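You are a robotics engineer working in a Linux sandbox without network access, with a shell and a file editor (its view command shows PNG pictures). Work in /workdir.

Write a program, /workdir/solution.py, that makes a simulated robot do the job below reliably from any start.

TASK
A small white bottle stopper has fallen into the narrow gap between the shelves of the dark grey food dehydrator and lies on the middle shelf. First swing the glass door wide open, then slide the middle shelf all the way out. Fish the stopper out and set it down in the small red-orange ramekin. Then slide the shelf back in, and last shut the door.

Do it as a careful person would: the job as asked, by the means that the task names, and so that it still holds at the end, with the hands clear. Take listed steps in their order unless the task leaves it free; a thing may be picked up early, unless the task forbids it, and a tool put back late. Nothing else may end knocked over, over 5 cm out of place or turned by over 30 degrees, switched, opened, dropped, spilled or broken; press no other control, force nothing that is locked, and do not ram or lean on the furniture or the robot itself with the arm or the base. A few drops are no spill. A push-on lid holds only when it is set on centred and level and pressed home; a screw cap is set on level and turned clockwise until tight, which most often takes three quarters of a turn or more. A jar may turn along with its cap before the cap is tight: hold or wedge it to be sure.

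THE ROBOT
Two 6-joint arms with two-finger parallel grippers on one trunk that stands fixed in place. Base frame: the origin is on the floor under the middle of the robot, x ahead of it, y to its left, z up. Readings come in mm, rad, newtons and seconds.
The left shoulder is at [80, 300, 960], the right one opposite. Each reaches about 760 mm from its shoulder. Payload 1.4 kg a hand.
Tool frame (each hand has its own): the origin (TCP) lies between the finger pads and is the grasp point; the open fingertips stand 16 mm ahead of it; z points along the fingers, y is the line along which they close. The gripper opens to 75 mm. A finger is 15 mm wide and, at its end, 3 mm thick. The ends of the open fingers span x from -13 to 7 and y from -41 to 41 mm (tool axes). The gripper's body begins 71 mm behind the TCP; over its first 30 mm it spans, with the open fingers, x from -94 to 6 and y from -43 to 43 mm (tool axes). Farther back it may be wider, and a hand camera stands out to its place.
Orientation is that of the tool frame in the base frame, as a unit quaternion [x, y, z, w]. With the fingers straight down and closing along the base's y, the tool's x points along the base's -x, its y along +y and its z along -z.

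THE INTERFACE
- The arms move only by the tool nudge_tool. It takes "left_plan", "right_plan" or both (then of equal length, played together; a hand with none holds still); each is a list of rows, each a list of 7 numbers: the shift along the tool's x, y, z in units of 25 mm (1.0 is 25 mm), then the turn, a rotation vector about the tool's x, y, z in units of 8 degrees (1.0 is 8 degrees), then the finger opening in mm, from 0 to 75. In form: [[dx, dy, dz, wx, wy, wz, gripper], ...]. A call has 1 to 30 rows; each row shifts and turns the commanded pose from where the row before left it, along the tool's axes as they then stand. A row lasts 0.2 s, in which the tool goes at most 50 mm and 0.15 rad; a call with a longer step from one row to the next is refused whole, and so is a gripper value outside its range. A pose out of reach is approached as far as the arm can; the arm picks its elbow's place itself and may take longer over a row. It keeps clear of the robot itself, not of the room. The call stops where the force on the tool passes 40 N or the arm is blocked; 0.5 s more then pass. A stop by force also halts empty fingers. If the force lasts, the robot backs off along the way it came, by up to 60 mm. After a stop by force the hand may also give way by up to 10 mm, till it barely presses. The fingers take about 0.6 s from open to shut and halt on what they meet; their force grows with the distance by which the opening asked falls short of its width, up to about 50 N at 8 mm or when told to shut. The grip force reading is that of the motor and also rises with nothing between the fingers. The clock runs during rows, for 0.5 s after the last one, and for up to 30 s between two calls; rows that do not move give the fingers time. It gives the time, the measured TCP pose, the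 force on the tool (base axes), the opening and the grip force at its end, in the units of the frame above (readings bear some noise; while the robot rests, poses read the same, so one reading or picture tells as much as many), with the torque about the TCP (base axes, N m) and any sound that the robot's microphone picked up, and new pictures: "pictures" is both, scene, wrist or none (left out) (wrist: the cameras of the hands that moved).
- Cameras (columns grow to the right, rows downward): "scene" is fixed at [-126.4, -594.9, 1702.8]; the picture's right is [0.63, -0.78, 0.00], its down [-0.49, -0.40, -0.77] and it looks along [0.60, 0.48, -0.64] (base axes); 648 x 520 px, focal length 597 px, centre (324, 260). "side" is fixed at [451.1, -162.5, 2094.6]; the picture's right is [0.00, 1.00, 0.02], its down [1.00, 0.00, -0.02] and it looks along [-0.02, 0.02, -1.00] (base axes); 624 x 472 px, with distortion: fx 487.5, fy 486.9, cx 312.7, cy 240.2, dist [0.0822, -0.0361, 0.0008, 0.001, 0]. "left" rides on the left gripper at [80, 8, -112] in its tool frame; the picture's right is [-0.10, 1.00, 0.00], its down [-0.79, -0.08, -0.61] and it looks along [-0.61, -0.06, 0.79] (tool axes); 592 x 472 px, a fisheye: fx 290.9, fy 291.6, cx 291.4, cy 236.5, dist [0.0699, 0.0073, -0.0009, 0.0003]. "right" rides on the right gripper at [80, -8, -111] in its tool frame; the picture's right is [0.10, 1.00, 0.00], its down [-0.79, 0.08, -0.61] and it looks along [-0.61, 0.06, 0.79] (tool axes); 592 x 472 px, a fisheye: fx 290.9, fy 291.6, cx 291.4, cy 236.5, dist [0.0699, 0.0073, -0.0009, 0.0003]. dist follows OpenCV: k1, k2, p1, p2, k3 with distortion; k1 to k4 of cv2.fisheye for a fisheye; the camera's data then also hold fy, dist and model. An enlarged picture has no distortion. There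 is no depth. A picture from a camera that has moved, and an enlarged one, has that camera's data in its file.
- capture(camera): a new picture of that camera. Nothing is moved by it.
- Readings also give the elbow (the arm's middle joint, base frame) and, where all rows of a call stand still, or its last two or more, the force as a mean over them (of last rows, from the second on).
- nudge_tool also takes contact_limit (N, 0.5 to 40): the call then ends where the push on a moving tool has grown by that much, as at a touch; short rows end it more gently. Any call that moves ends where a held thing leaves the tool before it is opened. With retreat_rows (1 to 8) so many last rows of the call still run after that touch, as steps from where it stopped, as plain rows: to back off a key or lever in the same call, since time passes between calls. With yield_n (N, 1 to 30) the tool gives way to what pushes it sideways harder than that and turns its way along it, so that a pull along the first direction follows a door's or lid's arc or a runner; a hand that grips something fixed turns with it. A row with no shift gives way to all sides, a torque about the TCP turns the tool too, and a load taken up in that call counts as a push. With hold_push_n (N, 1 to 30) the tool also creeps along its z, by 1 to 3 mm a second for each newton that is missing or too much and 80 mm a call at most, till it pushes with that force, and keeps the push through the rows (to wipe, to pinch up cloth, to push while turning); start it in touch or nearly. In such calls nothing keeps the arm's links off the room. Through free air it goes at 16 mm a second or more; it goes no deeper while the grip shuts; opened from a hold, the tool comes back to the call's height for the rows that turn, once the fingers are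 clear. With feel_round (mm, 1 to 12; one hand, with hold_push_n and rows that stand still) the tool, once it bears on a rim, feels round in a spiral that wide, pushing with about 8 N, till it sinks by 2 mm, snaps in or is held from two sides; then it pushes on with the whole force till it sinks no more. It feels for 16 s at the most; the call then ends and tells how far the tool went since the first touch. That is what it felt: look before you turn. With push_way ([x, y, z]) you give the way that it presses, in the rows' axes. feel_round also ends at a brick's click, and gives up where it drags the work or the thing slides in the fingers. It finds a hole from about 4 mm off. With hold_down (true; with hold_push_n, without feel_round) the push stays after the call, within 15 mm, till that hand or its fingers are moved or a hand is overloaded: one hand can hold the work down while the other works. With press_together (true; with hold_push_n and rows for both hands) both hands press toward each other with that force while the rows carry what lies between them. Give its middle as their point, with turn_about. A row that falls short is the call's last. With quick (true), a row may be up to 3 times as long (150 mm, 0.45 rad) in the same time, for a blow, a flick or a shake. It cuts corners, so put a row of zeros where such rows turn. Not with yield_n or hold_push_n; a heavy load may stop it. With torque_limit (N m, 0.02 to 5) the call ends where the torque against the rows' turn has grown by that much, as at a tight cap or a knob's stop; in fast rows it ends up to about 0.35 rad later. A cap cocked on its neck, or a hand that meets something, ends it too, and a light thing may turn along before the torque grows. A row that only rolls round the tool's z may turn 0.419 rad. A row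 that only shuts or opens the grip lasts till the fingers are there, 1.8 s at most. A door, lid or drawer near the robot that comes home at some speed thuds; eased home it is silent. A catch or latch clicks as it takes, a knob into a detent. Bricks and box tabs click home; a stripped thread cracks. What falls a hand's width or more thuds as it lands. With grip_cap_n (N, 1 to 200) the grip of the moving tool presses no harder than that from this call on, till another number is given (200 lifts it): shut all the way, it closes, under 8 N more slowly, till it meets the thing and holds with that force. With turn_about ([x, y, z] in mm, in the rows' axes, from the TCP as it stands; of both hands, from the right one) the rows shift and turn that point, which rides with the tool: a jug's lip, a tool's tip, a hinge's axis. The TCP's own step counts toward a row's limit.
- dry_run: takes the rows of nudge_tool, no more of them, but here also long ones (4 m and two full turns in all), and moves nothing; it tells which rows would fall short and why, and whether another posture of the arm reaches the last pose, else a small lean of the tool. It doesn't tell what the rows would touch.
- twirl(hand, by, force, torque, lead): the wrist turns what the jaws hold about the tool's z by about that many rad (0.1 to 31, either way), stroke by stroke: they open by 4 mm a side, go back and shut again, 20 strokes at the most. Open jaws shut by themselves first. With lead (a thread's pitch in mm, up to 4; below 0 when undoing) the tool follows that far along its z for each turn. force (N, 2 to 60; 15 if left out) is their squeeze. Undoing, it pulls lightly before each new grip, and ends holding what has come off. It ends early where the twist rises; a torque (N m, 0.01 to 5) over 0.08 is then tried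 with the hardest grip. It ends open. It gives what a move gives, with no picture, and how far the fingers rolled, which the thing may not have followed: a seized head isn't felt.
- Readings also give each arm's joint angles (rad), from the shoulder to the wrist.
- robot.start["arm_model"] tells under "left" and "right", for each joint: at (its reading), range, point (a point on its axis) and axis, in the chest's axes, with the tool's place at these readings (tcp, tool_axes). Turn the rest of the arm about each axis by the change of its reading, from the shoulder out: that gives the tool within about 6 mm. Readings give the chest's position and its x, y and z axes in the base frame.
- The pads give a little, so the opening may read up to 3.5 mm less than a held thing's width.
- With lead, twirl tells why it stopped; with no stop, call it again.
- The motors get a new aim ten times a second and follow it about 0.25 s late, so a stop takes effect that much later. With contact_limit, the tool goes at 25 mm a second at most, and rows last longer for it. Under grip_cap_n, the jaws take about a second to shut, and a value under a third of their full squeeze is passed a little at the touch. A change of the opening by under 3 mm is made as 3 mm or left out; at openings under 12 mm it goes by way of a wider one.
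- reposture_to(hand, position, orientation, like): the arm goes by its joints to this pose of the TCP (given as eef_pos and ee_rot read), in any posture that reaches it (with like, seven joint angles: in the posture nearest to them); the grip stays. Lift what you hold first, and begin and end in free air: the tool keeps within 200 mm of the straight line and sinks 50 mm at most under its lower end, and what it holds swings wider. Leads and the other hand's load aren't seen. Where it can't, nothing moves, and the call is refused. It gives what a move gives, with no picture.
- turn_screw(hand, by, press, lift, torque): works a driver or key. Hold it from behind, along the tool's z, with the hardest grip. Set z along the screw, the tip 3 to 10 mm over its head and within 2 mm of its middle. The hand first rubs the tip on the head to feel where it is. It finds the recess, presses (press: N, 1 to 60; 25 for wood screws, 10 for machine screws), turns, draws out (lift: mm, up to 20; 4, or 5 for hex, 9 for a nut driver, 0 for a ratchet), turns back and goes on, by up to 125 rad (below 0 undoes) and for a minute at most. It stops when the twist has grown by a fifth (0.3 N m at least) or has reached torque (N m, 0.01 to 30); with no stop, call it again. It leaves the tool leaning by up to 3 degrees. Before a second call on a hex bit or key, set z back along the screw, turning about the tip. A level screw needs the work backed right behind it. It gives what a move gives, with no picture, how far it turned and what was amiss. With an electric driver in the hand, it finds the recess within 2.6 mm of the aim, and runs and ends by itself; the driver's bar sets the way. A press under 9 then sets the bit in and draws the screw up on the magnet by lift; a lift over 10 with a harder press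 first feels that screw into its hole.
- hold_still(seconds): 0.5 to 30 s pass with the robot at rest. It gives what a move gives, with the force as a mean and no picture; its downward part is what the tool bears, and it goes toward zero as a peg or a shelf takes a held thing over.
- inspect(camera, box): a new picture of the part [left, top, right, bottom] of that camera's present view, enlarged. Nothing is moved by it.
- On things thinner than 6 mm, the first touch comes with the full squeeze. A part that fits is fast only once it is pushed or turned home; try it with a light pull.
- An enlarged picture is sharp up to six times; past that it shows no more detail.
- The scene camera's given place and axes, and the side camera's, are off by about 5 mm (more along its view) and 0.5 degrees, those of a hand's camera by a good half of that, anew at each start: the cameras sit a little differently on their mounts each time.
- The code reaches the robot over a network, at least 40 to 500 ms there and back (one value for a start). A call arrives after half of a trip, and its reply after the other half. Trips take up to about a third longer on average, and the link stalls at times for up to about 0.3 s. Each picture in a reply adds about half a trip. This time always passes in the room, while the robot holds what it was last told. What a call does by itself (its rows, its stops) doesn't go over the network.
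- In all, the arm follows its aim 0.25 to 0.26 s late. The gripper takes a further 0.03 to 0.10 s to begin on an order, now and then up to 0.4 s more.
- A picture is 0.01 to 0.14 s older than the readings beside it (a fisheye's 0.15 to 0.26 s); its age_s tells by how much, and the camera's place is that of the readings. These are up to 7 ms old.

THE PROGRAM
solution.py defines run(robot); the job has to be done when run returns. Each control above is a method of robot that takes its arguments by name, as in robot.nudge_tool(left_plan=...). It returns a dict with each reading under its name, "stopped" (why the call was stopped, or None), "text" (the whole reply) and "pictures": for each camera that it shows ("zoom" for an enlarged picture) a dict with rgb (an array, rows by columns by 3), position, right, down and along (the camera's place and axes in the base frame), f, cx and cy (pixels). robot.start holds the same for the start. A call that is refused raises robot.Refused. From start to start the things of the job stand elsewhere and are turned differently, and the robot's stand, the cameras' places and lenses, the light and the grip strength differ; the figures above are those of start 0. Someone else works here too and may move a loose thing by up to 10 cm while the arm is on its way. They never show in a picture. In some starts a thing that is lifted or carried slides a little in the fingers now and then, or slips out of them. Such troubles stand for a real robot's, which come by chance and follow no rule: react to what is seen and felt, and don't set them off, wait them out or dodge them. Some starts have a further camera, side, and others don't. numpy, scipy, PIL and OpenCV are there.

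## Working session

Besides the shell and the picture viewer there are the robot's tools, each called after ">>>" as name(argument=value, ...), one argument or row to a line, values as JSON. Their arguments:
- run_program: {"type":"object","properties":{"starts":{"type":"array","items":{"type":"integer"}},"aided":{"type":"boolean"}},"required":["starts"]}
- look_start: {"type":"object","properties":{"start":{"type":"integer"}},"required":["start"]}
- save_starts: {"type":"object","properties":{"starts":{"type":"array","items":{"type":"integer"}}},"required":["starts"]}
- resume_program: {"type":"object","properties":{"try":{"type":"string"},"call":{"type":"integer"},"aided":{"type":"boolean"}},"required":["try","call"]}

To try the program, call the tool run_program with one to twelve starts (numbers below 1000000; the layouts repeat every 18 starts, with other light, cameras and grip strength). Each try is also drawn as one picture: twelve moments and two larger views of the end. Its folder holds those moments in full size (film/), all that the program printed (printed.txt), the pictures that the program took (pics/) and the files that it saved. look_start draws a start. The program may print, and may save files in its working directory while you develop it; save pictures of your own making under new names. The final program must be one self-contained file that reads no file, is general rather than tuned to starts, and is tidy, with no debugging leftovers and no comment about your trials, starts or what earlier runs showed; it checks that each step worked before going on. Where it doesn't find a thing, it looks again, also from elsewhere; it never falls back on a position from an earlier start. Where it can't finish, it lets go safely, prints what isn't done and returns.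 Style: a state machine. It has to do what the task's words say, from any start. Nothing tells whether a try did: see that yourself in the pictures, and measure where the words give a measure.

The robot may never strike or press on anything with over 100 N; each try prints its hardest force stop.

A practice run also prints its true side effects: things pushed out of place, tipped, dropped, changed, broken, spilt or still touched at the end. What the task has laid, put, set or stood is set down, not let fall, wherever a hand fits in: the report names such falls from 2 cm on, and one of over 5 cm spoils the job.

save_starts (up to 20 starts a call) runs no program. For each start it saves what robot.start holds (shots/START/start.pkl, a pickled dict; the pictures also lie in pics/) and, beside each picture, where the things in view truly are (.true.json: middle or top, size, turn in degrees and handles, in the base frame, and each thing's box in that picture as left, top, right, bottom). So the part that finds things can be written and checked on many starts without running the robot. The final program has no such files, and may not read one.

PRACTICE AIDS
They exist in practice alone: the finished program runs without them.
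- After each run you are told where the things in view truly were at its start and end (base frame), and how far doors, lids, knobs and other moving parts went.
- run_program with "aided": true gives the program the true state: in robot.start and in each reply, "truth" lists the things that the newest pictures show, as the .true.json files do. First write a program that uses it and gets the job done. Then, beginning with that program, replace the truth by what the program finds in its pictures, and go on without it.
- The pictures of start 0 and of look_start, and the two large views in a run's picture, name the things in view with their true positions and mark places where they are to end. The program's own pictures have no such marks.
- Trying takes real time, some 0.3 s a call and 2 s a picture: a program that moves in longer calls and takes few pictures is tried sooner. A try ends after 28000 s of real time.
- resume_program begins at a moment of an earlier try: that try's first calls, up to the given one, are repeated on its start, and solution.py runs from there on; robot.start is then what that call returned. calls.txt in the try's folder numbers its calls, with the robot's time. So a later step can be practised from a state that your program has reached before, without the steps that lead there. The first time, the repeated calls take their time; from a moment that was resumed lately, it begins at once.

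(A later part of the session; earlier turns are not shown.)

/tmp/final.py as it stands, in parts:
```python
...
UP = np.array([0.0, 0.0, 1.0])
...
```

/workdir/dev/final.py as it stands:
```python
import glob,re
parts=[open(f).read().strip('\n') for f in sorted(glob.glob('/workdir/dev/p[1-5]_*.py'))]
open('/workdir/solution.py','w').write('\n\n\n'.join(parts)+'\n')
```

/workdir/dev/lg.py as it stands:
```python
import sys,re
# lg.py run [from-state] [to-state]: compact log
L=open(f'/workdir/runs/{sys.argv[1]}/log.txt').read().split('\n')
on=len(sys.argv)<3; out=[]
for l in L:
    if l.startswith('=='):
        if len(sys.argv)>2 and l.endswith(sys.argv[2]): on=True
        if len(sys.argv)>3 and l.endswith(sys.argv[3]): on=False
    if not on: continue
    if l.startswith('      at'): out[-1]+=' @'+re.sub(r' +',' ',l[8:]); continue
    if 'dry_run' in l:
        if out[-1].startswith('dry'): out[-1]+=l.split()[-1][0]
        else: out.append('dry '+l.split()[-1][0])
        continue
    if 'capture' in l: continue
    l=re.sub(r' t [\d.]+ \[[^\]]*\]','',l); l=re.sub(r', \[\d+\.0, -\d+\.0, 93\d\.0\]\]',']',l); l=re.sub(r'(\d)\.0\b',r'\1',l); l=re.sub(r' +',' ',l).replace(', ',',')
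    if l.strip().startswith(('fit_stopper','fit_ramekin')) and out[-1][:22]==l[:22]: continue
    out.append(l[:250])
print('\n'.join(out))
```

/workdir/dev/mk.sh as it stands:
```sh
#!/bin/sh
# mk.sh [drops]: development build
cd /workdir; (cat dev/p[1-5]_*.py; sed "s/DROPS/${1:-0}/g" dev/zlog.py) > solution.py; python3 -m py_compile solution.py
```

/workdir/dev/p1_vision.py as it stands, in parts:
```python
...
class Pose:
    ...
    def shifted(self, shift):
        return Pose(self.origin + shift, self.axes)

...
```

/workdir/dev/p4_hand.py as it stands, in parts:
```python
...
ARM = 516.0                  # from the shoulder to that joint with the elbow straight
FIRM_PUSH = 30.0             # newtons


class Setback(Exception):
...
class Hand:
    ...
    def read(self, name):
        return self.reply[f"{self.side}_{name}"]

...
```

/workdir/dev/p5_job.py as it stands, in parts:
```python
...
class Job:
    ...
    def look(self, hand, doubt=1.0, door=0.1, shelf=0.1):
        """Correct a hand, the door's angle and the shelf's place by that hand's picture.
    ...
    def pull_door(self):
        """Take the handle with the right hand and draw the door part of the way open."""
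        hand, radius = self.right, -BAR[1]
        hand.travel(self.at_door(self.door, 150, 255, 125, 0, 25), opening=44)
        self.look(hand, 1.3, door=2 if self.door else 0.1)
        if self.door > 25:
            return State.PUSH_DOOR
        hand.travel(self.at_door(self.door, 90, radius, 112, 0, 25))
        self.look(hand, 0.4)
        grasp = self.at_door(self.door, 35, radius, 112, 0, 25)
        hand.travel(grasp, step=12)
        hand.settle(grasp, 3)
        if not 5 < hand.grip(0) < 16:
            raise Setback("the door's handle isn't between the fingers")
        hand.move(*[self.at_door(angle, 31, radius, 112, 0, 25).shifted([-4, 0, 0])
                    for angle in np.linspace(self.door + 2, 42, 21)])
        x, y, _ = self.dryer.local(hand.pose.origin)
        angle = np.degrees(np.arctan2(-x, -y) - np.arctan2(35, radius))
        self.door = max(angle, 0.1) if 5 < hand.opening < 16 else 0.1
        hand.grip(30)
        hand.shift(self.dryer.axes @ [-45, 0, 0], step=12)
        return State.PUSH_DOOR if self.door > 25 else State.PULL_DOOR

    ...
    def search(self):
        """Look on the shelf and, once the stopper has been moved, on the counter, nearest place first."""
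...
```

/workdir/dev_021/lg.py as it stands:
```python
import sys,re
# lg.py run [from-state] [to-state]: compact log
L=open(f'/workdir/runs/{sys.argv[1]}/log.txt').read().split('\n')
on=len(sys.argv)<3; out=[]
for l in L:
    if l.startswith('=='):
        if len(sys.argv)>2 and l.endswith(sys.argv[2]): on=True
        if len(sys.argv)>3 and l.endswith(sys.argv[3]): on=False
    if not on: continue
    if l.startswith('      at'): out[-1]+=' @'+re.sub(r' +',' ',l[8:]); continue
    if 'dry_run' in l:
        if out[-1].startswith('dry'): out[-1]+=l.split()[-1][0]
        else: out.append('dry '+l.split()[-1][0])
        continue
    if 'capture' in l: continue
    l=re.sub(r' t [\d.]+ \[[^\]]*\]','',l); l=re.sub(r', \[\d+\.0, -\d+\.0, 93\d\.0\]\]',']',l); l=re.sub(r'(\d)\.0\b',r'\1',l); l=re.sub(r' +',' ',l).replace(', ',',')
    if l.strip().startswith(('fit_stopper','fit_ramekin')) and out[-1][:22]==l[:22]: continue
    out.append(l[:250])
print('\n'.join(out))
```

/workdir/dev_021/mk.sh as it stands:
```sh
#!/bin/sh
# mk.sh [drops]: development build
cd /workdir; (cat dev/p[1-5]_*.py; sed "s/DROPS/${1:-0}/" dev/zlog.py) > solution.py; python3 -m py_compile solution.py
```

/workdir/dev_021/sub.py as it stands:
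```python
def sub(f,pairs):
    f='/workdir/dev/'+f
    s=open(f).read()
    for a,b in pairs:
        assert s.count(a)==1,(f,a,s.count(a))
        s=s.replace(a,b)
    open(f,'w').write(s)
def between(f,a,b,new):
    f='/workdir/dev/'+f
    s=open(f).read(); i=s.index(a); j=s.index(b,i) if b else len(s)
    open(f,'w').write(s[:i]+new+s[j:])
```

```bash
cd /workdir; f() { python3 dev/lg.py $1 $2 $3 | awk '/fit_hand/{n++; if(n>1) {last=$0; next}} !/fit_hand/{if(n>1) print "   ..." n-1 " more, last:" last; n=0} {print}' | cut -c1-180; }; f 027_start180017 SURVEY SEARCH; f 027_start180017 PUSH_SHELF; for s in 17 4 9; do grep -h "MOVED\|^==" runs/027_start$s/log.txt | tr '\n' ' ' | sed 's/== State.//g'; echo; done
```

```text
== State.SURVEY
 camera_shift [-1.4 1.9 -0.3] 0.0s
 camera_shift [ 0.5 3.3 -1.6] 0.0s
5 l 5 F [-1.9,-0.4,-3.3] g 75 0 [0,0,[597,-170,1038],0]  @ [ 292.3 377. 1031.3] lag [ 0.6 -0.6 2.7] 
6 r 5 F [1.4,0.3,-1] g 75 0 [0,0,[597,-170,1038],0]  @ [ 293.1 -377.1 1028.2] lag [0.5 0.6 5.8] 
7 l 9 F [-0.6,-4.2,-6.3] g 75 0.2 [0,0,[597,-170,1038],0]  @ [ 219.9 537.3 1148.1] lag [0.2 2.8 1.9] 
 find_dryer [534.7 -19.6 910.8] 2.5s
MOVED [469.1 -95.1 910.8]
== State.PULL_DOOR
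8 r 8 F [0.8,2.4,1.9] g 44.1 0.1 [0,0,[597,-170,1038],0]  @ [ 318.4 -351. 1036.9] lag [ 0.6 0.9 -1.1] 
 fit_hand [-49.8 -21. -16.3 2.2 0.3 3.2 0. 0. ] q 0.34 [0.34,0.1,0.34] 0.2s
   ...7 more, last: fit_hand [-60.9 -70.6 -11. 2.2 1.4 0.3 0. 0. ] q 0.69 [0.67,0,0.75] 0.2s
11 r 5 F [-5.3,-0.2,-4.6] g 44.1 0 [0,0,[597,-170,1038],0]  @ [ 377. -363.7 1020.7] lag [2. 0.6 2.2] 
 fit_hand [ 1. -4.5 0.9 -1.3 0.8 0.4 -0. -0. ] q 0.57 [0.53,0.56,0.7] 0.1s
14 r 5 F [-4,-0.1,-1.6] g 44.1 0.2 [0,0,[597,-170,1038],0]  @ [ 431.7 -364.3 1018.5] lag [2.3 1.2 4.3] 
15 r 1 F [-3.5,-0.5,-1.6] g 44.1 0.1 [0,0,[597,-170,1038],0]  @ [ 436.1 -363. 1025.5] lag [0.2 1.1 1.6] 
16 r 1 F [0.9,0.1,0.9] g 44.1 0 [0,0,[597,-170,1038],0]  @ [ 436. -363.1 1025.7] lag [-1.8 1.1 -1.4] 
17 r 1 F [2.1,0.5,1] g 44.1 0.1 [0,0,[597,-170,1038],0]  @ [ 433.9 -363. 1020.7] lag [-1.6 1. 0.7] 
18 r 1 F [2.6,-0.2,2] g 9.7 58.6 [0,0,[597,-170,1038],0]  @ [ 433.8 -363.8 1020.5] lag [-1.5 1.8 0.9] 
19 r 21 F [2.1,-1.3,-0.8] g 9.7 59.4 [40.1,0,[597,-170,1038],0]  @ [ 263.7 -277.6 1019.6] lag [-1. 4.1 3.2] 
20 r 1 F [-1,-2.6,-1.6] g 29.6 0.1 [40.2,0,[597,-170,1038],0]  @ [ 262.5 -276.4 1021. ] lag [0.2 2.9 1.8] 
21 r 4 F [2.6,-0.4,-0.5] g 29.6 0.1 [40.2,0,[597,-170,1038],0]  @ [ 219.5 -272.2 1025.1] lag [-1.8 -1.3 -2.3] 
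== State.PUSH_DOOR
22 r 4 F [-1.4,3.1,-1.5] g 29.6 0.1 [40.2,0,[597,-170,1038],0]  @ [ 227.5 -370.3 1036.3] lag [ 2.4 -0.5 4.5] 
23 r 3 F [-1.8,3.5,-4.7] g 0 45.8 [40.2,0,[597,-170,1038],0]  @ [ 296.3 -422.7 1048. ] lag [ 1.1 -0.1 2.8] 
 fit_hand [-4.8 5.6 2.9 1.7 -0.4 -0.9 40. 0. ] q 0.70 [0.66,0.78,0.81] 0.2s
26 r 4 F [-4.9,2.7,-4.2] g 0 45.1 [40.2,0,[597,-170,1038],0]  @ [ 371.3 -342.5 1049. ] lag [2.1 1.3 1.9] 
27 r 27 F [-3.2,-6.1,-4.4] g 0 45 [108.5,0,[597,-170,1038],0]  @ [ 227.2 -25.6 1047.5] lag [1.5 2.9 3.4] 
28 r 10 F [-3.4,2.2,-4.3] g 52.1 0 [108.9,0,[597,-170,1038],0]  @ [ 299.3 -265.4 1059.3] lag [-0.3 0.4 1.6] 
 fit_hand [ -0.5 -6.1 -2.5 -2.1 0.6 0.6 108.4 -0. ] q 0.71 [0.66,0.77,0.86] 0.2s
== State.PULL_SHELF
31 r 15 F [0.9,-0.8,-0.2] g 52.1 0.1 [108.9,0,[597,-170,1038],0]  @ [ 358.4 -287.1 1046.1] lag [-0.5 -0.4 -2.3] 
 fit_hand [ 7.2 1.3 -2.3 0.3 -0.1 -0.1 108.4 -0. ] q 0.73 [0.73,0,0.73] 0.3s
34 r 3 F [-4.8,-1,1.5] g 52.1 0 [108.9,0,[597,-170,1038],0]  @ [ 433.2 -259.7 1029.4] lag [ 4.5 1.2 -0.6] 
 fit_hand [ 0.5 -0.9 0.5 -0.3 0.4 -0.1 108.4 -0. ] q 0.66 [0.61,0,0.77] 0.2s
37 r 5 F [-5.7,-2.1,0.1] g 52.1 0.1 [108.9,0,[597,-170,1038],0]  @ [ 476.9 -244.1 1032.8] lag [ 3.2 1. -4. ] 
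38 r 1 F [-3.5,0.1,0.9] g 52.1 0 [108.9,0,[597,-170,1038],0]  @ [ 480. -243.8 1025.5] lag [ 3.2 1.6 -0.7] 
39 r 1 F [-1.6,-0.9,-1.5] g 52.1 0 [108.9,0,[597,-170,1038],0]  @ [ 481.2 -242.7 1028.1] lag [ 2.1 1.2 -0.1] 
40 r 1 F [-3.9,-0.7,1.2] g 19.7 58.7 [108.9,-0,[597,-170,1038],0]  @ [ 481.5 -242.6 1029.3] lag [ 1.8 1.1 -1.3] 
41 r 18 F [5.8,-1.8,0.8] g 19.7 59.1 [108.9,169.4,[428,-170,1038],0]  @ [ 312. -243.6 1030. ] lag [-2.7 2.1 -2. ] 
42 r 2 F [4.6,-2.9,-0.3] g 19.7 59 [108.9,172.8,[424,-170,1038],0]  @ [ 308.4 -243.3 1030.2] lag [-3.1 1.8 -2.2] 
43 r 2 F [5.5,-2.2,0.6] g 19.7 59.6 [108.9,176.6,[420,-170,1038],0]  @ [ 304.5 -243.4 1030.2] lag [-3.2 1.8 -2.3] 
44 r 2 F [6.7,-0.7,-0.4] g 19.7 58.6 [108.9,180,[417,-170,1038],0]  @ [ 300.9 -243.3 1030.4] lag [-3.6 1.6 -2.6] 
45 r 2 F [14.7,4.2,0.4] g 19.7 59.3 [108.9,180,[417,-170,1038],0]  @ [ 300.2 -243.7 1030.8] lag [-6.9 1.8 -3.2] 
46 r 1 F [14.1,4.2,0] g 19.7 58.9 [108.9,180,[417,-170,1038],0]  @ [ 301. -244.2 1030.8] lag [-4.8 0.5 0. ] 
47 r 1 F [2.6,1.1,0.5] g 51.7 0.2 [108.9,180,[417,-170,1038],0]  @ [ 298. -244.3 1033.7] lag [-1.8 0.6 -2.9] 
48 r 4 F [0.2,-1.6,4] g 51.7 0.1 [108.9,180,[417,-170,1038],0] ['right hand out of reach,approached as far as the arm can: row 3 (row 3: joint 3 at its end (1 is at the shoulder); 
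49 r 18 F [-2.6,-0.7,-5.5] g 39.7 0.1 [108.9,180,[417,-170,1038],0]  @ [ 299.3 -280. 1106.7] lag [-0.2 -0.1 4.1] 
 fit_hand [ -7.5 -0.5 3.1 -0.1 0. -0.3 108.7 179. ] q 0.60 [0.57,0.73,0.57] 0.2s
== State.PUSH_SHELF
94 r 12 F [5.6,-1.7,4.8] g 27.1 0 [108.9,179.5,[744,-523,933],0]  @ [ 361.1 -471.9 1082.9] lag [-2.1 1.9 3. ] 
95 r 7 F [0.6,-1.1,-0.7] g 27.1 0 [108.9,179.5,[744,-523,933],0]  @ [ 299.5 -280. 1109.1] lag [-0.4 -0. 1.8] 
 fit_hand [ -0.1 1.8 -1. 0.6 0. 0.1 108.6 178.6] q 0.60 [0.56,0.72,0.61] 0.2s
98 r 15 F [0.4,1.4,-0.3] g 52.1 0.1 [108.9,179.5,[744,-523,933],0]  @ [ 255.1 -261.5 1111.1] lag [-1.3 1.2 2.2] 
 fit_hand [ 6.7 1.7 -3.6 -0.2 -0.1 0.4 108.7 178.6] q 0.68 [0.68,0.51,0.65] 0.2s
101 r 3 F [-1.2,-0.3,3.7] g 52.1 0.1 [108.9,179.5,[744,-523,933],0] ['right hand out of reach,approached as far as the arm can: row 3 (row 3: joint 3 at its end (1 is at the should
 fit_hand [ 0.3 0.3 -0.7 -0.1 -0.1 -0.1 108.7 178.6] q 0.73 [0.76,0.7,0.53] 0.2s
104 r 5 F [-1.8,-1.6,0.6] g 52.1 0 [108.9,179.5,[744,-523,933],0]  @ [ 299.3 -243.9 1021.9] lag [2.1 0.8 6.9] 
105 r 1 F [0.7,-1.7,-3.9] g 52.1 0 [108.9,179.5,[744,-523,933],0]  @ [ 301.8 -242.6 1030.8] lag [1.6 0.3 5. ] 
106 r 1 F [-0.4,-1.3,-0.3] g 19.5 59.3 [108.9,179.6,[744,-523,933],0]  @ [ 302.1 -242.5 1028.7] lag [1.3 0.2 7.1] 
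107 r 18 F [-5.8,-0.1,-0.9] g 19.5 59 [108.9,9.3,[744,-523,933],0]  @ [ 472.7 -242.7 1027.9] lag [3.3 0.4 7.9] 
108 r 2 F [-4.9,-0.8,-0.6] g 19.5 58.6 [108.9,5,[744,-523,933],0]  @ [ 476.8 -242.9 1027.7] lag [3.2 0.6 8.1] 
109 r 2 F [-6,0.6,0] g 19.5 59.2 [108.9,1.3,[744,-523,933],0]  @ [ 480.5 -243. 1027.8] lag [3.5 0.8 8.1] 
110 r 2 F [-10.8,-1.8,-0.4] g 19.5 59 [108.9,-0,[744,-523,933],0]  @ [ 481.9 -242.6 1027.6] lag [6.1 0.5 8.3] 
111 r 2 F [-7.4,0.7,0.9] g 19.5 58.9 [108.9,-0,[744,-523,933],0]  @ [ 481.9 -243.1 1027.3] lag [4. 0.5 0.3] 
112 r 1 F [-4.6,-1.2,2.5] g 51.7 0 [108.9,0,[744,-523,933],0]  @ [ 482. -242.8 1027.2] lag [3.9 0.2 0.4] 
113 r 5 F [5.1,1.8,-1.4] g 51.7 0 [108.9,0,[744,-523,933],0]  @ [ 439.3 -257.4 1020.5] lag [-1.6 -1.1 8.3] 
114 r 18 F [-3.3,-1.2,-6] g 39.7 0.1 [108.9,0,[744,-523,933],0]  @ [ 298.2 -279.9 1107.4] lag [ 0.8 -0.2 3.4] 
 fit_hand [ -7.4 -1. 5.2 0.2 0.3 -0.7 109.1 2.2] q 0.73 [0.7,0.78,0.8] 0.2s
== State.SWING_DOOR
117 r 8 F [-0.6,4.4,-5.1] g 39.7 0.1 [108.9,0,[744,-523,933],0]  @ [ 267.4 -515.6 1116.9] lag [1.5 0.6 3.9] 
118 l 15 F [0.3,1.8,-1] g 0 41.6 [108.9,0,[744,-523,933],0]  @ [ 277.3 113.9 1122.4] lag [-1.7 -4.1 -1.6] 
 fit_hand [-41. -24.5 -5.3 -2.1 -1.2 -3.6 106.4 2.2] q 0.43 [0.5,0.15,0.44] 0.3s
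   ...12 more, last: fit_hand [-41. -24.8 -5.3 -2.1 -1.1 -3.6 111.5 2.2] q 0.43 [0.5,0.13,0.44] 0.2s
121 l 4 F [-2.7,1.6,-3.3] g 0 41.2 [101.9,0,[744,-523,933],0]  @ [ 238.6 28. 1114.2] lag [ 1.4 -2.3 4.1] 
122 l 30 F [-3.5,6.4,-4.4] g 0 41.1 [50.6,0,[744,-523,933],0] 
123 l 26 F [-2.4,5.2,-2] g 0 40.9 [43.8,0,[744,-523,933],0] ['left hand out of reach,approached as far as the arm can: row 25 (row 25: the arm is stretched; short by 5 mm and 0 rad
124 l 30 F [-0.4,-1,-1.1] g 0 41.8 [55.3,0,[744,-523,933],0] 
125 l 6 F [1.9,-4.1,3.2] g 0 42 [81.8,0,[744,-523,933],0]  @ [ 216. -104.4 1129.1] lag [-3.9 2.6 1.8] 
 fit_hand [-30. -7.3 -3.2 0.9 -1. 3.1 33.6 2.1] q 0.33 [0.38,0.12,0.4] 0.2s
   ...19 more, last: fit_hand [-33.2 -53.2 0.3 1.4 -0.5 5.2 108. 2.1] q 0.49 [0.53,0.13,0.51] 0.1s
128 l 20 F [-2.5,-3.6,-5.6] g 0 41.7 [110,0,[744,-523,933],0]  @ [ 276.2 401.6 1169. ] lag [ 3.9 -1.5 -9. ] 
FORGOT door
== State.SHUT_DOOR
129 r 6 F [1.3,-0.7,4.3] g 0 45.4 [110,0,[744,-523,933],0]  @ [ 246.6 -337.9 1109.1] lag [1.7 0.7 1.7] 
 fit_hand [ 2.8 -5. -1.4 0.7 -0.5 1. -2.2 2.1] q 0.68 [0.67,0.07,0.82] 0.2s
   ...12 more, last: fit_hand [ 2.8 -5. -1.2 0.7 -0.4 1. 110.6 2.1] q 0.71 [0.67,0.79,0.82] 0.1s
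== State.SWING_DOOR
132 r 6 F [0.1,4.6,-5.8] g 0 45.1 [110,0,[744,-523,933],0]  @ [ 267.3 -514.4 1118. ] lag [ 1.6 -0.7 2.8] 
133 l 11 F [3.4,0.5,5] g 0 42.1 [110,0,[744,-523,933],0]  @ [ 280.1 116.9 1126.1] lag [-1.4 -4.3 -5.3] 
 fit_hand [ -1.3 -0.7 8.1 0.1 1.2 1.6 110. 2.1] q 0.49 [0.51,0.39,0.54] 0.3s
   ...12 more, last: fit_hand [ -1.3 -0.8 8.1 0.1 1.2 1.6 110. 2.1] q 0.49 [0.51,0.38,0.54] 0.1s
136 l 5 F [2.6,-0.8,4.2] g 0 41.2 [110,0,[744,-523,933],0]  @ [ 244.5 33.3 1121.8] lag [-2.8 -4.4 -3.5] 
137 l 30 F [-5.6,11.4,-5.7] g 0 41.7 [27.8,0,[744,-523,933],0]  @ [ 336.9 -290.5 1117.5] lag [-4.4 -4.2 -1.2] 
138 l 12 F [1,-3.8,1.3] g 0 41.5 [27.8,0,[744,-523,933],0]  @ [ 217.3 -103. 1132.6] lag [-5.2 1.2 -1.8] 
 fit_hand [ 3.4 -6.4 -0.5 0.1 0.3 -0.4 27.4 2.1] q 0.60 [0.65,0.36,0.68] 0.2s
   ...12 more, last: fit_hand [ 3.5 -6.5 -0.5 0.1 0.3 -0.4 113.9 2.1] q 0.63 [0.66,0.23,0.68] 0.2s
141 l 18 F [-2.6,-5.7,-8.9] g 0 41.3 [27.8,0,[744,-523,933],0]  @ [ 277.5 399.3 1168.4] lag [ 2.6 0.8 -8.4] 
== State.SHUT_DOOR
142 r 6 F [-0.1,-1.6,3.9] g 0 45.3 [27.8,0,[744,-523,933],0]  @ [ 247.1 -338. 1112.8] lag [ 1.3 0.8 -2. ] 
 fit_hand [ 1.1 -2.5 -1.3 -0.1 -0.1 0.6 27.2 2.1] q 0.57 [0.57,0.5,0.64] 0.2s
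145 r 2 F [-0.3,-1.4,1] g 0 45.4 [27.8,0,[744,-523,933],0]  @ [ 296.1 -310.5 1120.8] lag [ 1.3 0.9 -4. ] 
146 r 14 F [-3.7,0.1,-0.6] g 0 45.4 [-0,0,[744,-523,933],0] ['heard: click'] @ [ 433.5 -357. 1107.3] lag [ 2.4 -1. 7.9] 
147 r 6 F [-2.6,3.4,-5.1] g 0 45.2 [-0,0,[744,-523,933],0]  @ [ 317.1 -425.7 1075.5] lag [1.9 0.6 5.3] 
 fit_hand [ 2.5 -1.3 6. 1.3 0.7 0.3 -2.1 2.1] q 0.60 [0.59,0.38,0.67] 0.2s
   ...12 more, last: fit_hand [ 2.7 -1.5 6. 1.3 0.8 0.3 117. 2.1] q 0.54 [0.59,0.16,0.67] 0.2s

SURVEY MOVED [529.1  75.9 914.6] PULL_DOOR SURVEY PULL_DOOR PUSH_DOOR PULL_SHELF SEARCH PICK CARRY PLACE CHECK PUSH_SHELF SWING_DOOR SHUT_DOOR 
SURVEY MOVED [534.8  58.  913.5] PULL_DOOR PUSH_DOOR PULL_SHELF SEARCH PICK CARRY PLACE CHECK PUSH_SHELF SWING_DOOR SHUT_DOOR 
SURVEY MOVED [498.8 155.3 906.9] PULL_DOOR PUSH_DOOR PULL_SHELF SEARCH PICK CARRY PLACE CHECK PUSH_SHELF SWING_DOOR SHUT_DOOR 
```

```bash
cd /workdir; for r in runs/0{19,20,21,23,26}*; do sed -n '/State.PULL_DOOR/,$p' $r/log.txt | grep -m1 fit_hand | sed 's/.*fit_hand \[//; s/\].*//' ; done | awk '{printf "%.0f ", sqrt($1*$1+$2*$2+$3*$3)}'; echo
cat > /tmp/e.py <<'EOF'
exec(open('/workdir/dev/sub.py').read())
sub('p4_hand.py',[('''FIRM_PUSH = 30.0             # newtons
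''','''FIRM_PUSH = 30.0             # newtons
MOST_OFFSET = 35.0           # more than the motors' readings and the fixed cameras are off by
''')])
sub('p5_job.py',[
('''        self.look(hand, 1.3, door=2 if self.door else 0.1)
''','''        self.look(hand, 1.3, door=2 if self.door else 0.1)
        if np.linalg.norm(hand.offset) > MOST_OFFSET:
            self.dryer, hand.offset = self.dryer.shifted(-hand.offset), np.zeros(3)
'''),
])
EOF
python3 /tmp/e.py; sh dev/mk.sh 3; echo ok
```

```text
4 15 7 23 7 8 11 26 12 13 7 12 37 10 7 29 15 14 13 15 27 3 1 19 5 13 34 13 14 13 3 13 11 
ok
```

>>> run_program(
  starts=[180017,12],
  aided=true,
)

```text
start 180017: the program ran to its end; ended at 246 s after 129 calls; force stops 0; side effects: none; picture: runs/028_start180017/film.png
truly, at the start (base frame, mm): dehydrator door middle [536.0, -174.0, 1034.0], turned to 0.0 degrees (shut 0.0, open 110.0); middle drying tray middle [661.0, -170.0, 1024.0], slid to 0.0 (shut 0.0, open 180.0); bottle stopper middle [597.0, -170.0, 1038.0], turned 90.0 degrees; ramekin middle [743.0, -518.0, 935.0], turned -117.0 degrees; apple ring middle [456.0, -404.0, 928.0], turned -90.0 degrees; smoothie glass middle [430.0, 480.0, 979.0], turned 90.0 degrees; apple ring middle [456.0, -476.0, 928.0], turned -90.0 degrees; blue fruit board middle [492.0, -440.0, 919.0], turned -90.0 degrees; apple ring middle [528.0, -404.0, 928.0], turned -90.0 degrees; apple ring middle [528.0, -476.0, 928.0], turned -90.0 degrees; bowl cabinet drawer middle [558.0, -371.0, 769.0], slid to 0.0 (shut 0.0, open 400.0); linen chest top drawer middle [557.0, 146.0, 768.0], slid to 0.0 (shut 0.0, open 400.0); popcorn bowl middle [592.0, 160.0, 960.0], turned -90.0 degrees; milk frother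 base middle [692.0, 440.0, 939.0], turned -90.0 degrees; frother jug middle [692.0, 419.0, 1014.0], turned 90.0 degrees; bottom drying tray middle [661.0, -170.0, 964.0], slid to 0.0 (shut 0.0, open 180.0)
truly, at the end (base frame, mm): dehydrator door middle [536.0, -174.0, 1034.0], turned to -0.0 degrees (shut 0.0, open 110.0); middle drying tray middle [661.0, -170.0, 1024.0], slid to 0.0 (shut 0.0, open 180.0); bottle stopper middle [744.0, -521.0, 933.0], turned 68.0 degrees; ramekin middle [743.0, -518.0, 935.0], turned -117.0 degrees; apple ring middle [456.0, -404.0, 928.0], turned -90.0 degrees; apple ring middle [456.0, -476.0, 928.0], turned -90.0 degrees; blue fruit board middle [492.0, -440.0, 919.0], turned -90.0 degrees; apple ring middle [528.0, -404.0, 928.0], turned -90.0 degrees; smoothie glass middle [430.0, 480.0, 979.0], turned 90.0 degrees; apple ring middle [528.0, -476.0, 928.0], turned -90.0 degrees; dehydrator power key middle [539.0, -120.0, 1171.0], slid to -0.0 (shut 0.0, open 3.0); top drying tray middle [661.0, -170.0, 1084.0], slid to 0.0 (shut 0.0, open 180.0); bottom drying tray middle [661.0, -170.0, 964.0], slid to 0.0 (shut 0.0, open 180.0); bowl cabinet drawer middle [558.0, -371.0, 769.0], slid to 0.0 (shut 0.0, open 400.0); food dehydrator middle [692.0, -170.0, 1056.0], turned -90.0 degrees; frother jug middle [692.0, 419.0, 1014.0], turned 90.0 degrees
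truly, parts that move: dehydrator door turns from 0 (shut) to 110 (open) degrees: 0 at the start, 0 to 108.9 on the way, -0 at the end; middle drying tray slides from 0 (shut) to 180 (open) mm: 0 at the start, 0 to 180 on the way, 0 at the end; bowl cabinet drawer slides from 0 (shut) to 400 (open) mm: 0 at the start, 0 to 0 on the way, 0 at the end; linen chest top drawer slides from 0 (shut) to 400 (open) mm: 0 at the start, 0 to 0 on the way, 0 at the end; bottom drying tray slides from 0 (shut) to 180 (open) mm: 0 at the start, 0 to 0 on the way, 0 at the end; dehydrator power key slides from 0 (shut) to 3 (open) mm: -0 at the start, -0 to -0 on the way, -0 at the end; top drying tray slides from 0 (shut) to 180 (open) mm: 0 at the start, 0 to 0 on the way, 0 at the end; frother start key slides from 0 (shut) to 3 (open) mm: -0 at the start, -0 to -0 on the way, -0 at the end
The job is done.

start 12: the program ran to its end; ended at 227 s after 141 calls; force stops 0; side effects: none; picture: runs/028_start12/film.png
truly, at the start (base frame, mm): dehydrator door middle [586.0, -24.0, 1034.0], turned to 0.0 degrees (shut 0.0, open 110.0); middle drying tray middle [711.0, -20.0, 1024.0], slid to 0.0 (shut 0.0, open 180.0); bottle stopper middle [647.0, -20.0, 1038.0], turned 90.0 degrees; ramekin middle [788.0, -390.0, 935.0], turned 147.0 degrees; apple ring middle [506.0, -326.0, 928.0], turned -90.0 degrees; apple ring middle [506.0, -254.0, 928.0], turned -90.0 degrees; blue fruit board middle [542.0, -290.0, 919.0], turned -90.0 degrees; apple ring middle [578.0, -326.0, 928.0], turned -90.0 degrees; apple ring middle [578.0, -254.0, 928.0], turned -90.0 degrees; linen chest top drawer middle [607.0, 296.0, 768.0], slid to 0.0 (shut 0.0, open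 400.0); bowl cabinet drawer middle [608.0, -221.0, 769.0], slid to 0.0 (shut 0.0, open 400.0); popcorn bowl middle [642.0, 310.0, 960.0], turned -90.0 degrees; smoothie glass middle [480.0, 630.0, 979.0], turned 90.0 degrees; linen chest second drawer middle [607.0, 296.0, 603.0], slid to -0.0 (shut 0.0, open 400.0); strawberry middle [-19.0, -594.0, 934.0], turned 46.0 degrees
truly, at the end (base frame, mm): dehydrator door middle [586.0, -24.0, 1034.0], turned to -0.0 degrees (shut 0.0, open 110.0); middle drying tray middle [711.0, -20.0, 1024.0], slid to 0.1 (shut 0.0, open 180.0); bottle stopper middle [786.0, -385.0, 933.0], turned 70.0 degrees; ramekin middle [788.0, -390.0, 935.0], turned 146.0 degrees; apple ring middle [506.0, -254.0, 928.0], turned -90.0 degrees; apple ring middle [506.0, -326.0, 928.0], turned -90.0 degrees; blue fruit board middle [542.0, -290.0, 919.0], turned -90.0 degrees; apple ring middle [578.0, -254.0, 928.0], turned -90.0 degrees; apple ring middle [578.0, -326.0, 928.0], turned -90.0 degrees; dehydrator power key middle [589.0, 30.0, 1171.0], slid to -0.0 (shut 0.0, open 3.0); top drying tray middle [711.0, -20.0, 1084.0], slid to 0.0 (shut 0.0, open 180.0); bottom drying tray middle [711.0, -20.0, 964.0], slid to 0.0 (shut 0.0, open 180.0); smoothie glass middle [480.0, 630.0, 979.0], turned 90.0 degrees; bowl cabinet drawer middle [608.0, -221.0, 769.0], slid to 0.0 (shut 0.0, open 400.0); food dehydrator middle [742.0, -20.0, 1056.0], turned -90.0 degrees; popcorn bowl middle [642.0, 310.0, 960.0], turned -90.0 degrees
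truly, parts that move: dehydrator door turns from 0 (shut) to 110 (open) degrees: 0 at the start, 0 to 110 on the way, -0 at the end; middle drying tray slides from 0 (shut) to 180 (open) mm: 0 at the start, 0 to 180 on the way, 0.1 at the end; linen chest top drawer slides from 0 (shut) to 400 (open) mm: 0 at the start, 0 to 0 on the way, 0 at the end; bowl cabinet drawer slides from 0 (shut) to 400 (open) mm: 0 at the start, 0 to 0 on the way, 0 at the end; linen chest second drawer slides from 0 (shut) to 400 (open) mm: -0 at the start, -0 to -0 on the way, -0 at the end; dehydrator power key slides from 0 (shut) to 3 (open) mm: -0 at the start, -0 to -0 on the way, -0 at the end; stand mixer beater turns from 0 (shut) to 180 (open) degrees: 0 at the start, 0 to 0 on the way, 0 at the end; top drying tray slides from 0 (shut) to 180 (open) mm: 0 at the start, 0 to 0 on the way, 0 at the end
Setback in trying to pull the door ajar: the right hand's camera doesn't make out the dehydrator
The job is done.
```

```bash
cd /workdir; cat > /tmp/f6.py <<'EOF'
import glob,re,numpy as np
np.set_printoptions(precision=0,suppress=True)
for log in sorted(glob.glob('/workdir/runs/0[12]*/log.txt')):
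    run=log.split('/')[-2]
    if int(run[:3]) not in (16,19,20,21,23,26): continue
    s=open(log).read()
    m=re.search(r'find_dryer \[([^\]]*)\]',s)
    if not m: continue
    d=np.array(m.group(1).split(),float)
    t=np.array([536+50*round((d[0]-536)/50), -26.5+50*round((d[1]+26.5)/50),914])
    def first(st):
        i=s.find('State.'+st)
        if i<0: return None
        m=re.search(r'fit_hand \[([^\]]*)\]',s[i:]); return np.array(m.group(1).split(),float)[:3] if m else None
    r,l=first('PULL_DOOR'),first('SWING_DOOR')
    print(run,'survey err',d-t,'right',r,'left',l)
EOF
python3 /tmp/f6.py
```

```text
016_start1 survey err [-4.  3. -6.] right [ 1. -4. -2.] left [ -5.  -4. -10.]
016_start2 survey err [-2.  6.  0.] right [ 1. -1.  6.] left [-6.  3.  8.]
016_start3 survey err [ 9. 14. -2.] right [ 21.   1. -17.] left None
016_start5 survey err [-3. -3.  2.] right [ -2. -11.   4.] left None
016_start6 survey err [-0.  5. -1.] right [ 7. -5. -7.] left [-14.   8.  15.]
016_start7 survey err [18.  2. -0.] right [25. -8. -3.] left [13.  1.  3.]
016_start8 survey err [ 3. -0. -6.] right [ 12. -12. -16.] left [ 1. -3. -6.]
016_start9 survey err [ 7.  5. -2.] right [ 6.  0. 12.] left [ 6.  2. -2.]
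019_start10 survey err [-10.   7.   1.] right [-2. -3. -1.] left [-24.   7.  17.]
019_start11 survey err [ 8. 12.  4.] right [14.  2.  5.] left [ 8.  8. -0.]
019_start12 survey err [2. 8. 0.] right [1. 3. 6.] left [-5. 10. 11.]
019_start13 survey err [16.  7. -4.] right [21. -3. -8.] left [ 18.   3. -10.]
019_start14 survey err [ 0.  7. -3.] right [ 4. -1.  6.] left [-9.  8. 10.]
019_start15 survey err [ 5.  3. -3.] right [ 6. -3.  4.] left [ 1. -0. -2.]
019_start17 survey err [2. 3. 0.] right [ 9. -4. -5.] left [-1. -1.  6.]
019_start3 survey err [ 7. 14. -2.] right [ 20.   2. -17.] left [ 7. 13. -9.]
020_start18 survey err [-2.  3. -2.] right [ 6. -7. -7.] left [-9.  2.  5.]
020_start22 survey err [-2.  4.  0.] right [-2. -2. 12.] left [-4. -1. -4.]
020_start23 survey err [-5.  2. -1.] right [-1. -7.  0.] left [-12.   1.   7.]
020_start25 survey err [-6.  7. -6.] right [  4.  -5. -10.] left [-12.   3.  -4.]
020_start28 survey err [-25.  -6.  -4.] right [ 33. -14.  -8.] left [13. -6. 14.]
020_start31 survey err [ 2.  2. -2.] right [ 5. -8. -4.] left [ 4. -3. -6.]
021_start100001 survey err [-4. 11. -6.] right [ 2.  2. -6.] left [ -4.   7. -10.]
021_start123456 survey err [-22.   3.  -1.] right [28. -0.  5.] left [20.  3. 10.]
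021_start200002 survey err [15.  4. -4.] right [14. -0.  5.] left [15.  2. -7.]
021_start234567 survey err [-3. -6. -4.] right [-5. -9. 10.] left [ -5. -10.  -5.]
021_start300003 survey err [-4. -2.  3.] right [-4. -6. 10.] left [-8. -5.  3.]
021_start345678 survey err [ 1.  6. -6.] right [  8.  -4. -11.] left [-14.   8.  14.]
021_start400004 survey err [-2. -9. -6.] right [  6. -20. -16.] left [ -5. -12.  -4.]
021_start500005 survey err [-4.  7. -0.] right [ 0. -0.  3.] left [-5. -0. -5.]
021_start600006 survey err [-4.  6. -6.] right [-1. -0.  0.] left [-13.   6.   2.]
021_start700007 survey err [14.  7. -4.] right [19. -3. -2.] left [6. 4. 5.]
021_start800008 survey err [ 1.  7. -6.] right [-2.  3.  4.] left [ 3.  7. -5.]
021_start900009 survey err [-4.  0. -5.] right [-6. -4. 10.] left [-5. -3. -7.]
023_start21 survey err [-4.  9. -5.] right [ -1. -21.  27.] left [ -6.   6. -13.]
023_start24 survey err [-1.  3. -2.] right [ 7. -8. -7.] left [-14.   6.  16.]
023_start26 survey err [-7.  2.  2.] right [  2. -10. -10.] left None
023_start29 survey err [ 6.  3. -4.] right [10. -5. -5.] left [ 6.  1. -8.]
023_start33 survey err [-0.  6. -5.] right [1. 0. 3.] left [-2.  4. -4.]
023_start34 survey err [-2. -0.  2.] right [-5. -4. 11.] left [-4. -4.  2.]
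026_start180017 survey err [-1.  7. -3.] right [  4.  -1. -10.] left [-2.  7.  2.]
```

```bash
cd /workdir; cat > /tmp/e.py <<'EOF'
exec(open('/workdir/dev/sub.py').read())
sub('p5_job.py',[
('''        if np.linalg.norm(hand.offset) > MOST_OFFSET:
            self.dryer, hand.offset = self.dryer.shifted(-hand.offset), np.zeros(3)
''','''        if np.linalg.norm(hand.offset[:2]) > MOST_OFFSET:  # the dehydrator itself stands elsewhere
            self.dryer, hand.offset = self.dryer.shifted(hand.offset * [-1, -1, 0]), hand.offset * UP
'''),
])
EOF
python3 /tmp/e.py; python3 dev/final.py; python3 dev/lint.py solution.py; cp solution.py dev/final_029.py; md5sum solution.py; wc -l solution.py; diff dev/final_025.py solution.py; python3 -c "print([(s,s%18) for s in (90017,360035,800009,61218,472501,83018,594706,216008,705311,38028,927013,649011)])"
```

```text
undefined set()
unused {'carry', 'pull_shelf', '__init__', 'push_door', 'push_shelf', 'pick', '__matmul__', 'check', 'pull_door', '_', 'survey', 'shut_door', 'swing_door'}
attrs never read set()
long lines [] lines 1296
2681c682e68c08a6cfdb30543e6063e7  solution.py
1296 solution.py
150a151,154
>     def evidence_of(self, view):
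>         """The support that a view has beyond what its pieces would find by chance."""
>         return (self.support - 0.25 * self.seen)[self.view == view].sum()
> 
590a595
> MOST_OFFSET = 35.0           # more than the motors' readings and the fixed cameras are off by
648a654
>         self.raised = Pose(vec(*self.reading.origin[:2], COUNTER_HEIGHT + 120), tool_axes(0, 80))
774a781
>         """Start afresh from the motors' readings, and find how the camera sits on the open hand."""
775a783
>         self.offset, self.skew = np.zeros(3), np.eye(3)
791a800,801
> HANDOVER = 30.0       # the door's angle from which the right hand shuts it
> CLEAR_EVIDENCE = 5.5  # more than stray edges give a model of the door or the shelf
821c831
<         self.dryer, self.door, self.shelf = None, 0.0, 0.0
---
>         self.dryer, self.door, self.door_seen, self.shelf = None, 0.0, False, 0.0
868c878,879
<         The arguments tell how unsure each of the three is.
---
>         The arguments tell how unsure each of the three is. The glass door is hard to see from
>         some sides, so its angle is only taken from a picture that shows it clearly.
880c891
<             if spread[5 + view] > 1 and fit.quality_of(view) < 0.45:
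---
>             if spread[5 + view] > 1 and fit.evidence_of(view) < CLEAR_EVIDENCE:
884,885c895,896
<                              for value in np.linspace(0, travel, 12)), key=lambda fit: fit.quality_of(view))
<                 if other.quality_of(view) > max(fit.quality_of(view) + 0.1, 0.42):
---
>                              for value in np.linspace(0, travel, 12)), key=lambda fit: fit.evidence_of(view))
>                 if other.evidence_of(view) > max(fit.evidence_of(view) + 2, CLEAR_EVIDENCE):
888c899,902
<         self.door, self.shelf = np.clip(fit.x[6:], 0, (DOOR_TRAVEL, SHELF_TRAVEL))
---
>         angle, self.shelf = np.clip(fit.x[6:], 0, (DOOR_TRAVEL, SHELF_TRAVEL))
>         self.door_seen = fit.evidence_of(1) > CLEAR_EVIDENCE
>         if self.door_seen:
>             self.door = angle
947a962,964
>         if state is State.PULL_DOOR and self.door == 0:
>             hand.move(hand.raised, opening=WIDE)
>             return State.SURVEY
967c984
<             hand.travel(Pose(vec(*hand.pose.origin[:2], COUNTER_HEIGHT + 120), tool_axes(0, 80)))
---
>             hand.travel(hand.raised)
983a1001,1002
>         if np.linalg.norm(hand.offset[:2]) > MOST_OFFSET:  # the dehydrator itself stands elsewhere
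>             self.dryer, hand.offset = self.dryer.shifted(hand.offset * [-1, -1, 0]), hand.offset * UP
1019a1039,1041
>         if not self.door_seen:
>             self.door = 0.1
>             return State.PULL_DOOR
1223,1224c1245,1246
<         hand.move(*[touch(angle) for angle in np.linspace(self.door, 30, 28)])
<         self.door = 31.0
---
>         hand.move(*[touch(angle) for angle in np.linspace(self.door, HANDOVER, 28)])
>         self.door = HANDOVER
1228c1250
<         return State.SHUT_DOOR if self.door < 45 else State.SWING_DOOR
---
>         return State.SHUT_DOOR if self.door < HANDOVER + 15 else State.SWING_DOOR
1238c1260,1264
<         hand.travel(self.at_door(self.door, 70, 320, 200, 20, 30), opening=0)
---
>         def gap():
>             """From the fingertips to where the glass of the shut door lies."""
>             return GLASS[0, 0] - self.dryer.local(hand.pose.place(TIP * UP))[0]
> 
>         hand.travel(self.at_door(max(self.door, HANDOVER), 70, 320, 200, 20, 30), opening=0)
1240c1266,1269
<         hand.travel(touch(self.door, 30))
---
>         if self.door > HANDOVER + 15:
>             return State.SWING_DOOR
>         angles = np.linspace(max(self.door, HANDOVER), 3, 14)
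>         hand.travel(touch(angles[0], 30))
1242,1245c1271,1274
<         if hand.move(*[touch(angle) for angle in np.linspace(self.door, 3, 14)]) and not hand.clicked:
<             hand.lean(self.dryer.axes[:, 0], lambda _: hand.clicked)
<         gap = 0 if hand.clicked else GLASS[0, 0] - self.dryer.local(hand.pose.place(TIP * UP))[0]
<         self.door = np.degrees(max(gap, 0) / 262)
---
>         if hand.move(*map(touch, angles)) and not hand.clicked:
>             hand.lean(self.dryer.axes[:, 0], lambda _: hand.clicked or gap() < -8)
>         home = hand.clicked or abs(gap()) < 5
>         self.door = 0.0 if home else np.degrees(max(gap(), 0) / 262)
1248c1277
<         return State.DONE if gap < 5 and self.door < 3 else State.SHUT_DOOR
---
>         return State.DONE if home and self.door < 3 else State.SHUT_DOOR
[(90017, 17), (360035, 17), (800009, 17), (61218, 0), (472501, 1), (83018, 2), (594706, 4), (216008, 8), (705311, 17), (38028, 12), (927013, 13), (649011, 3)]
```

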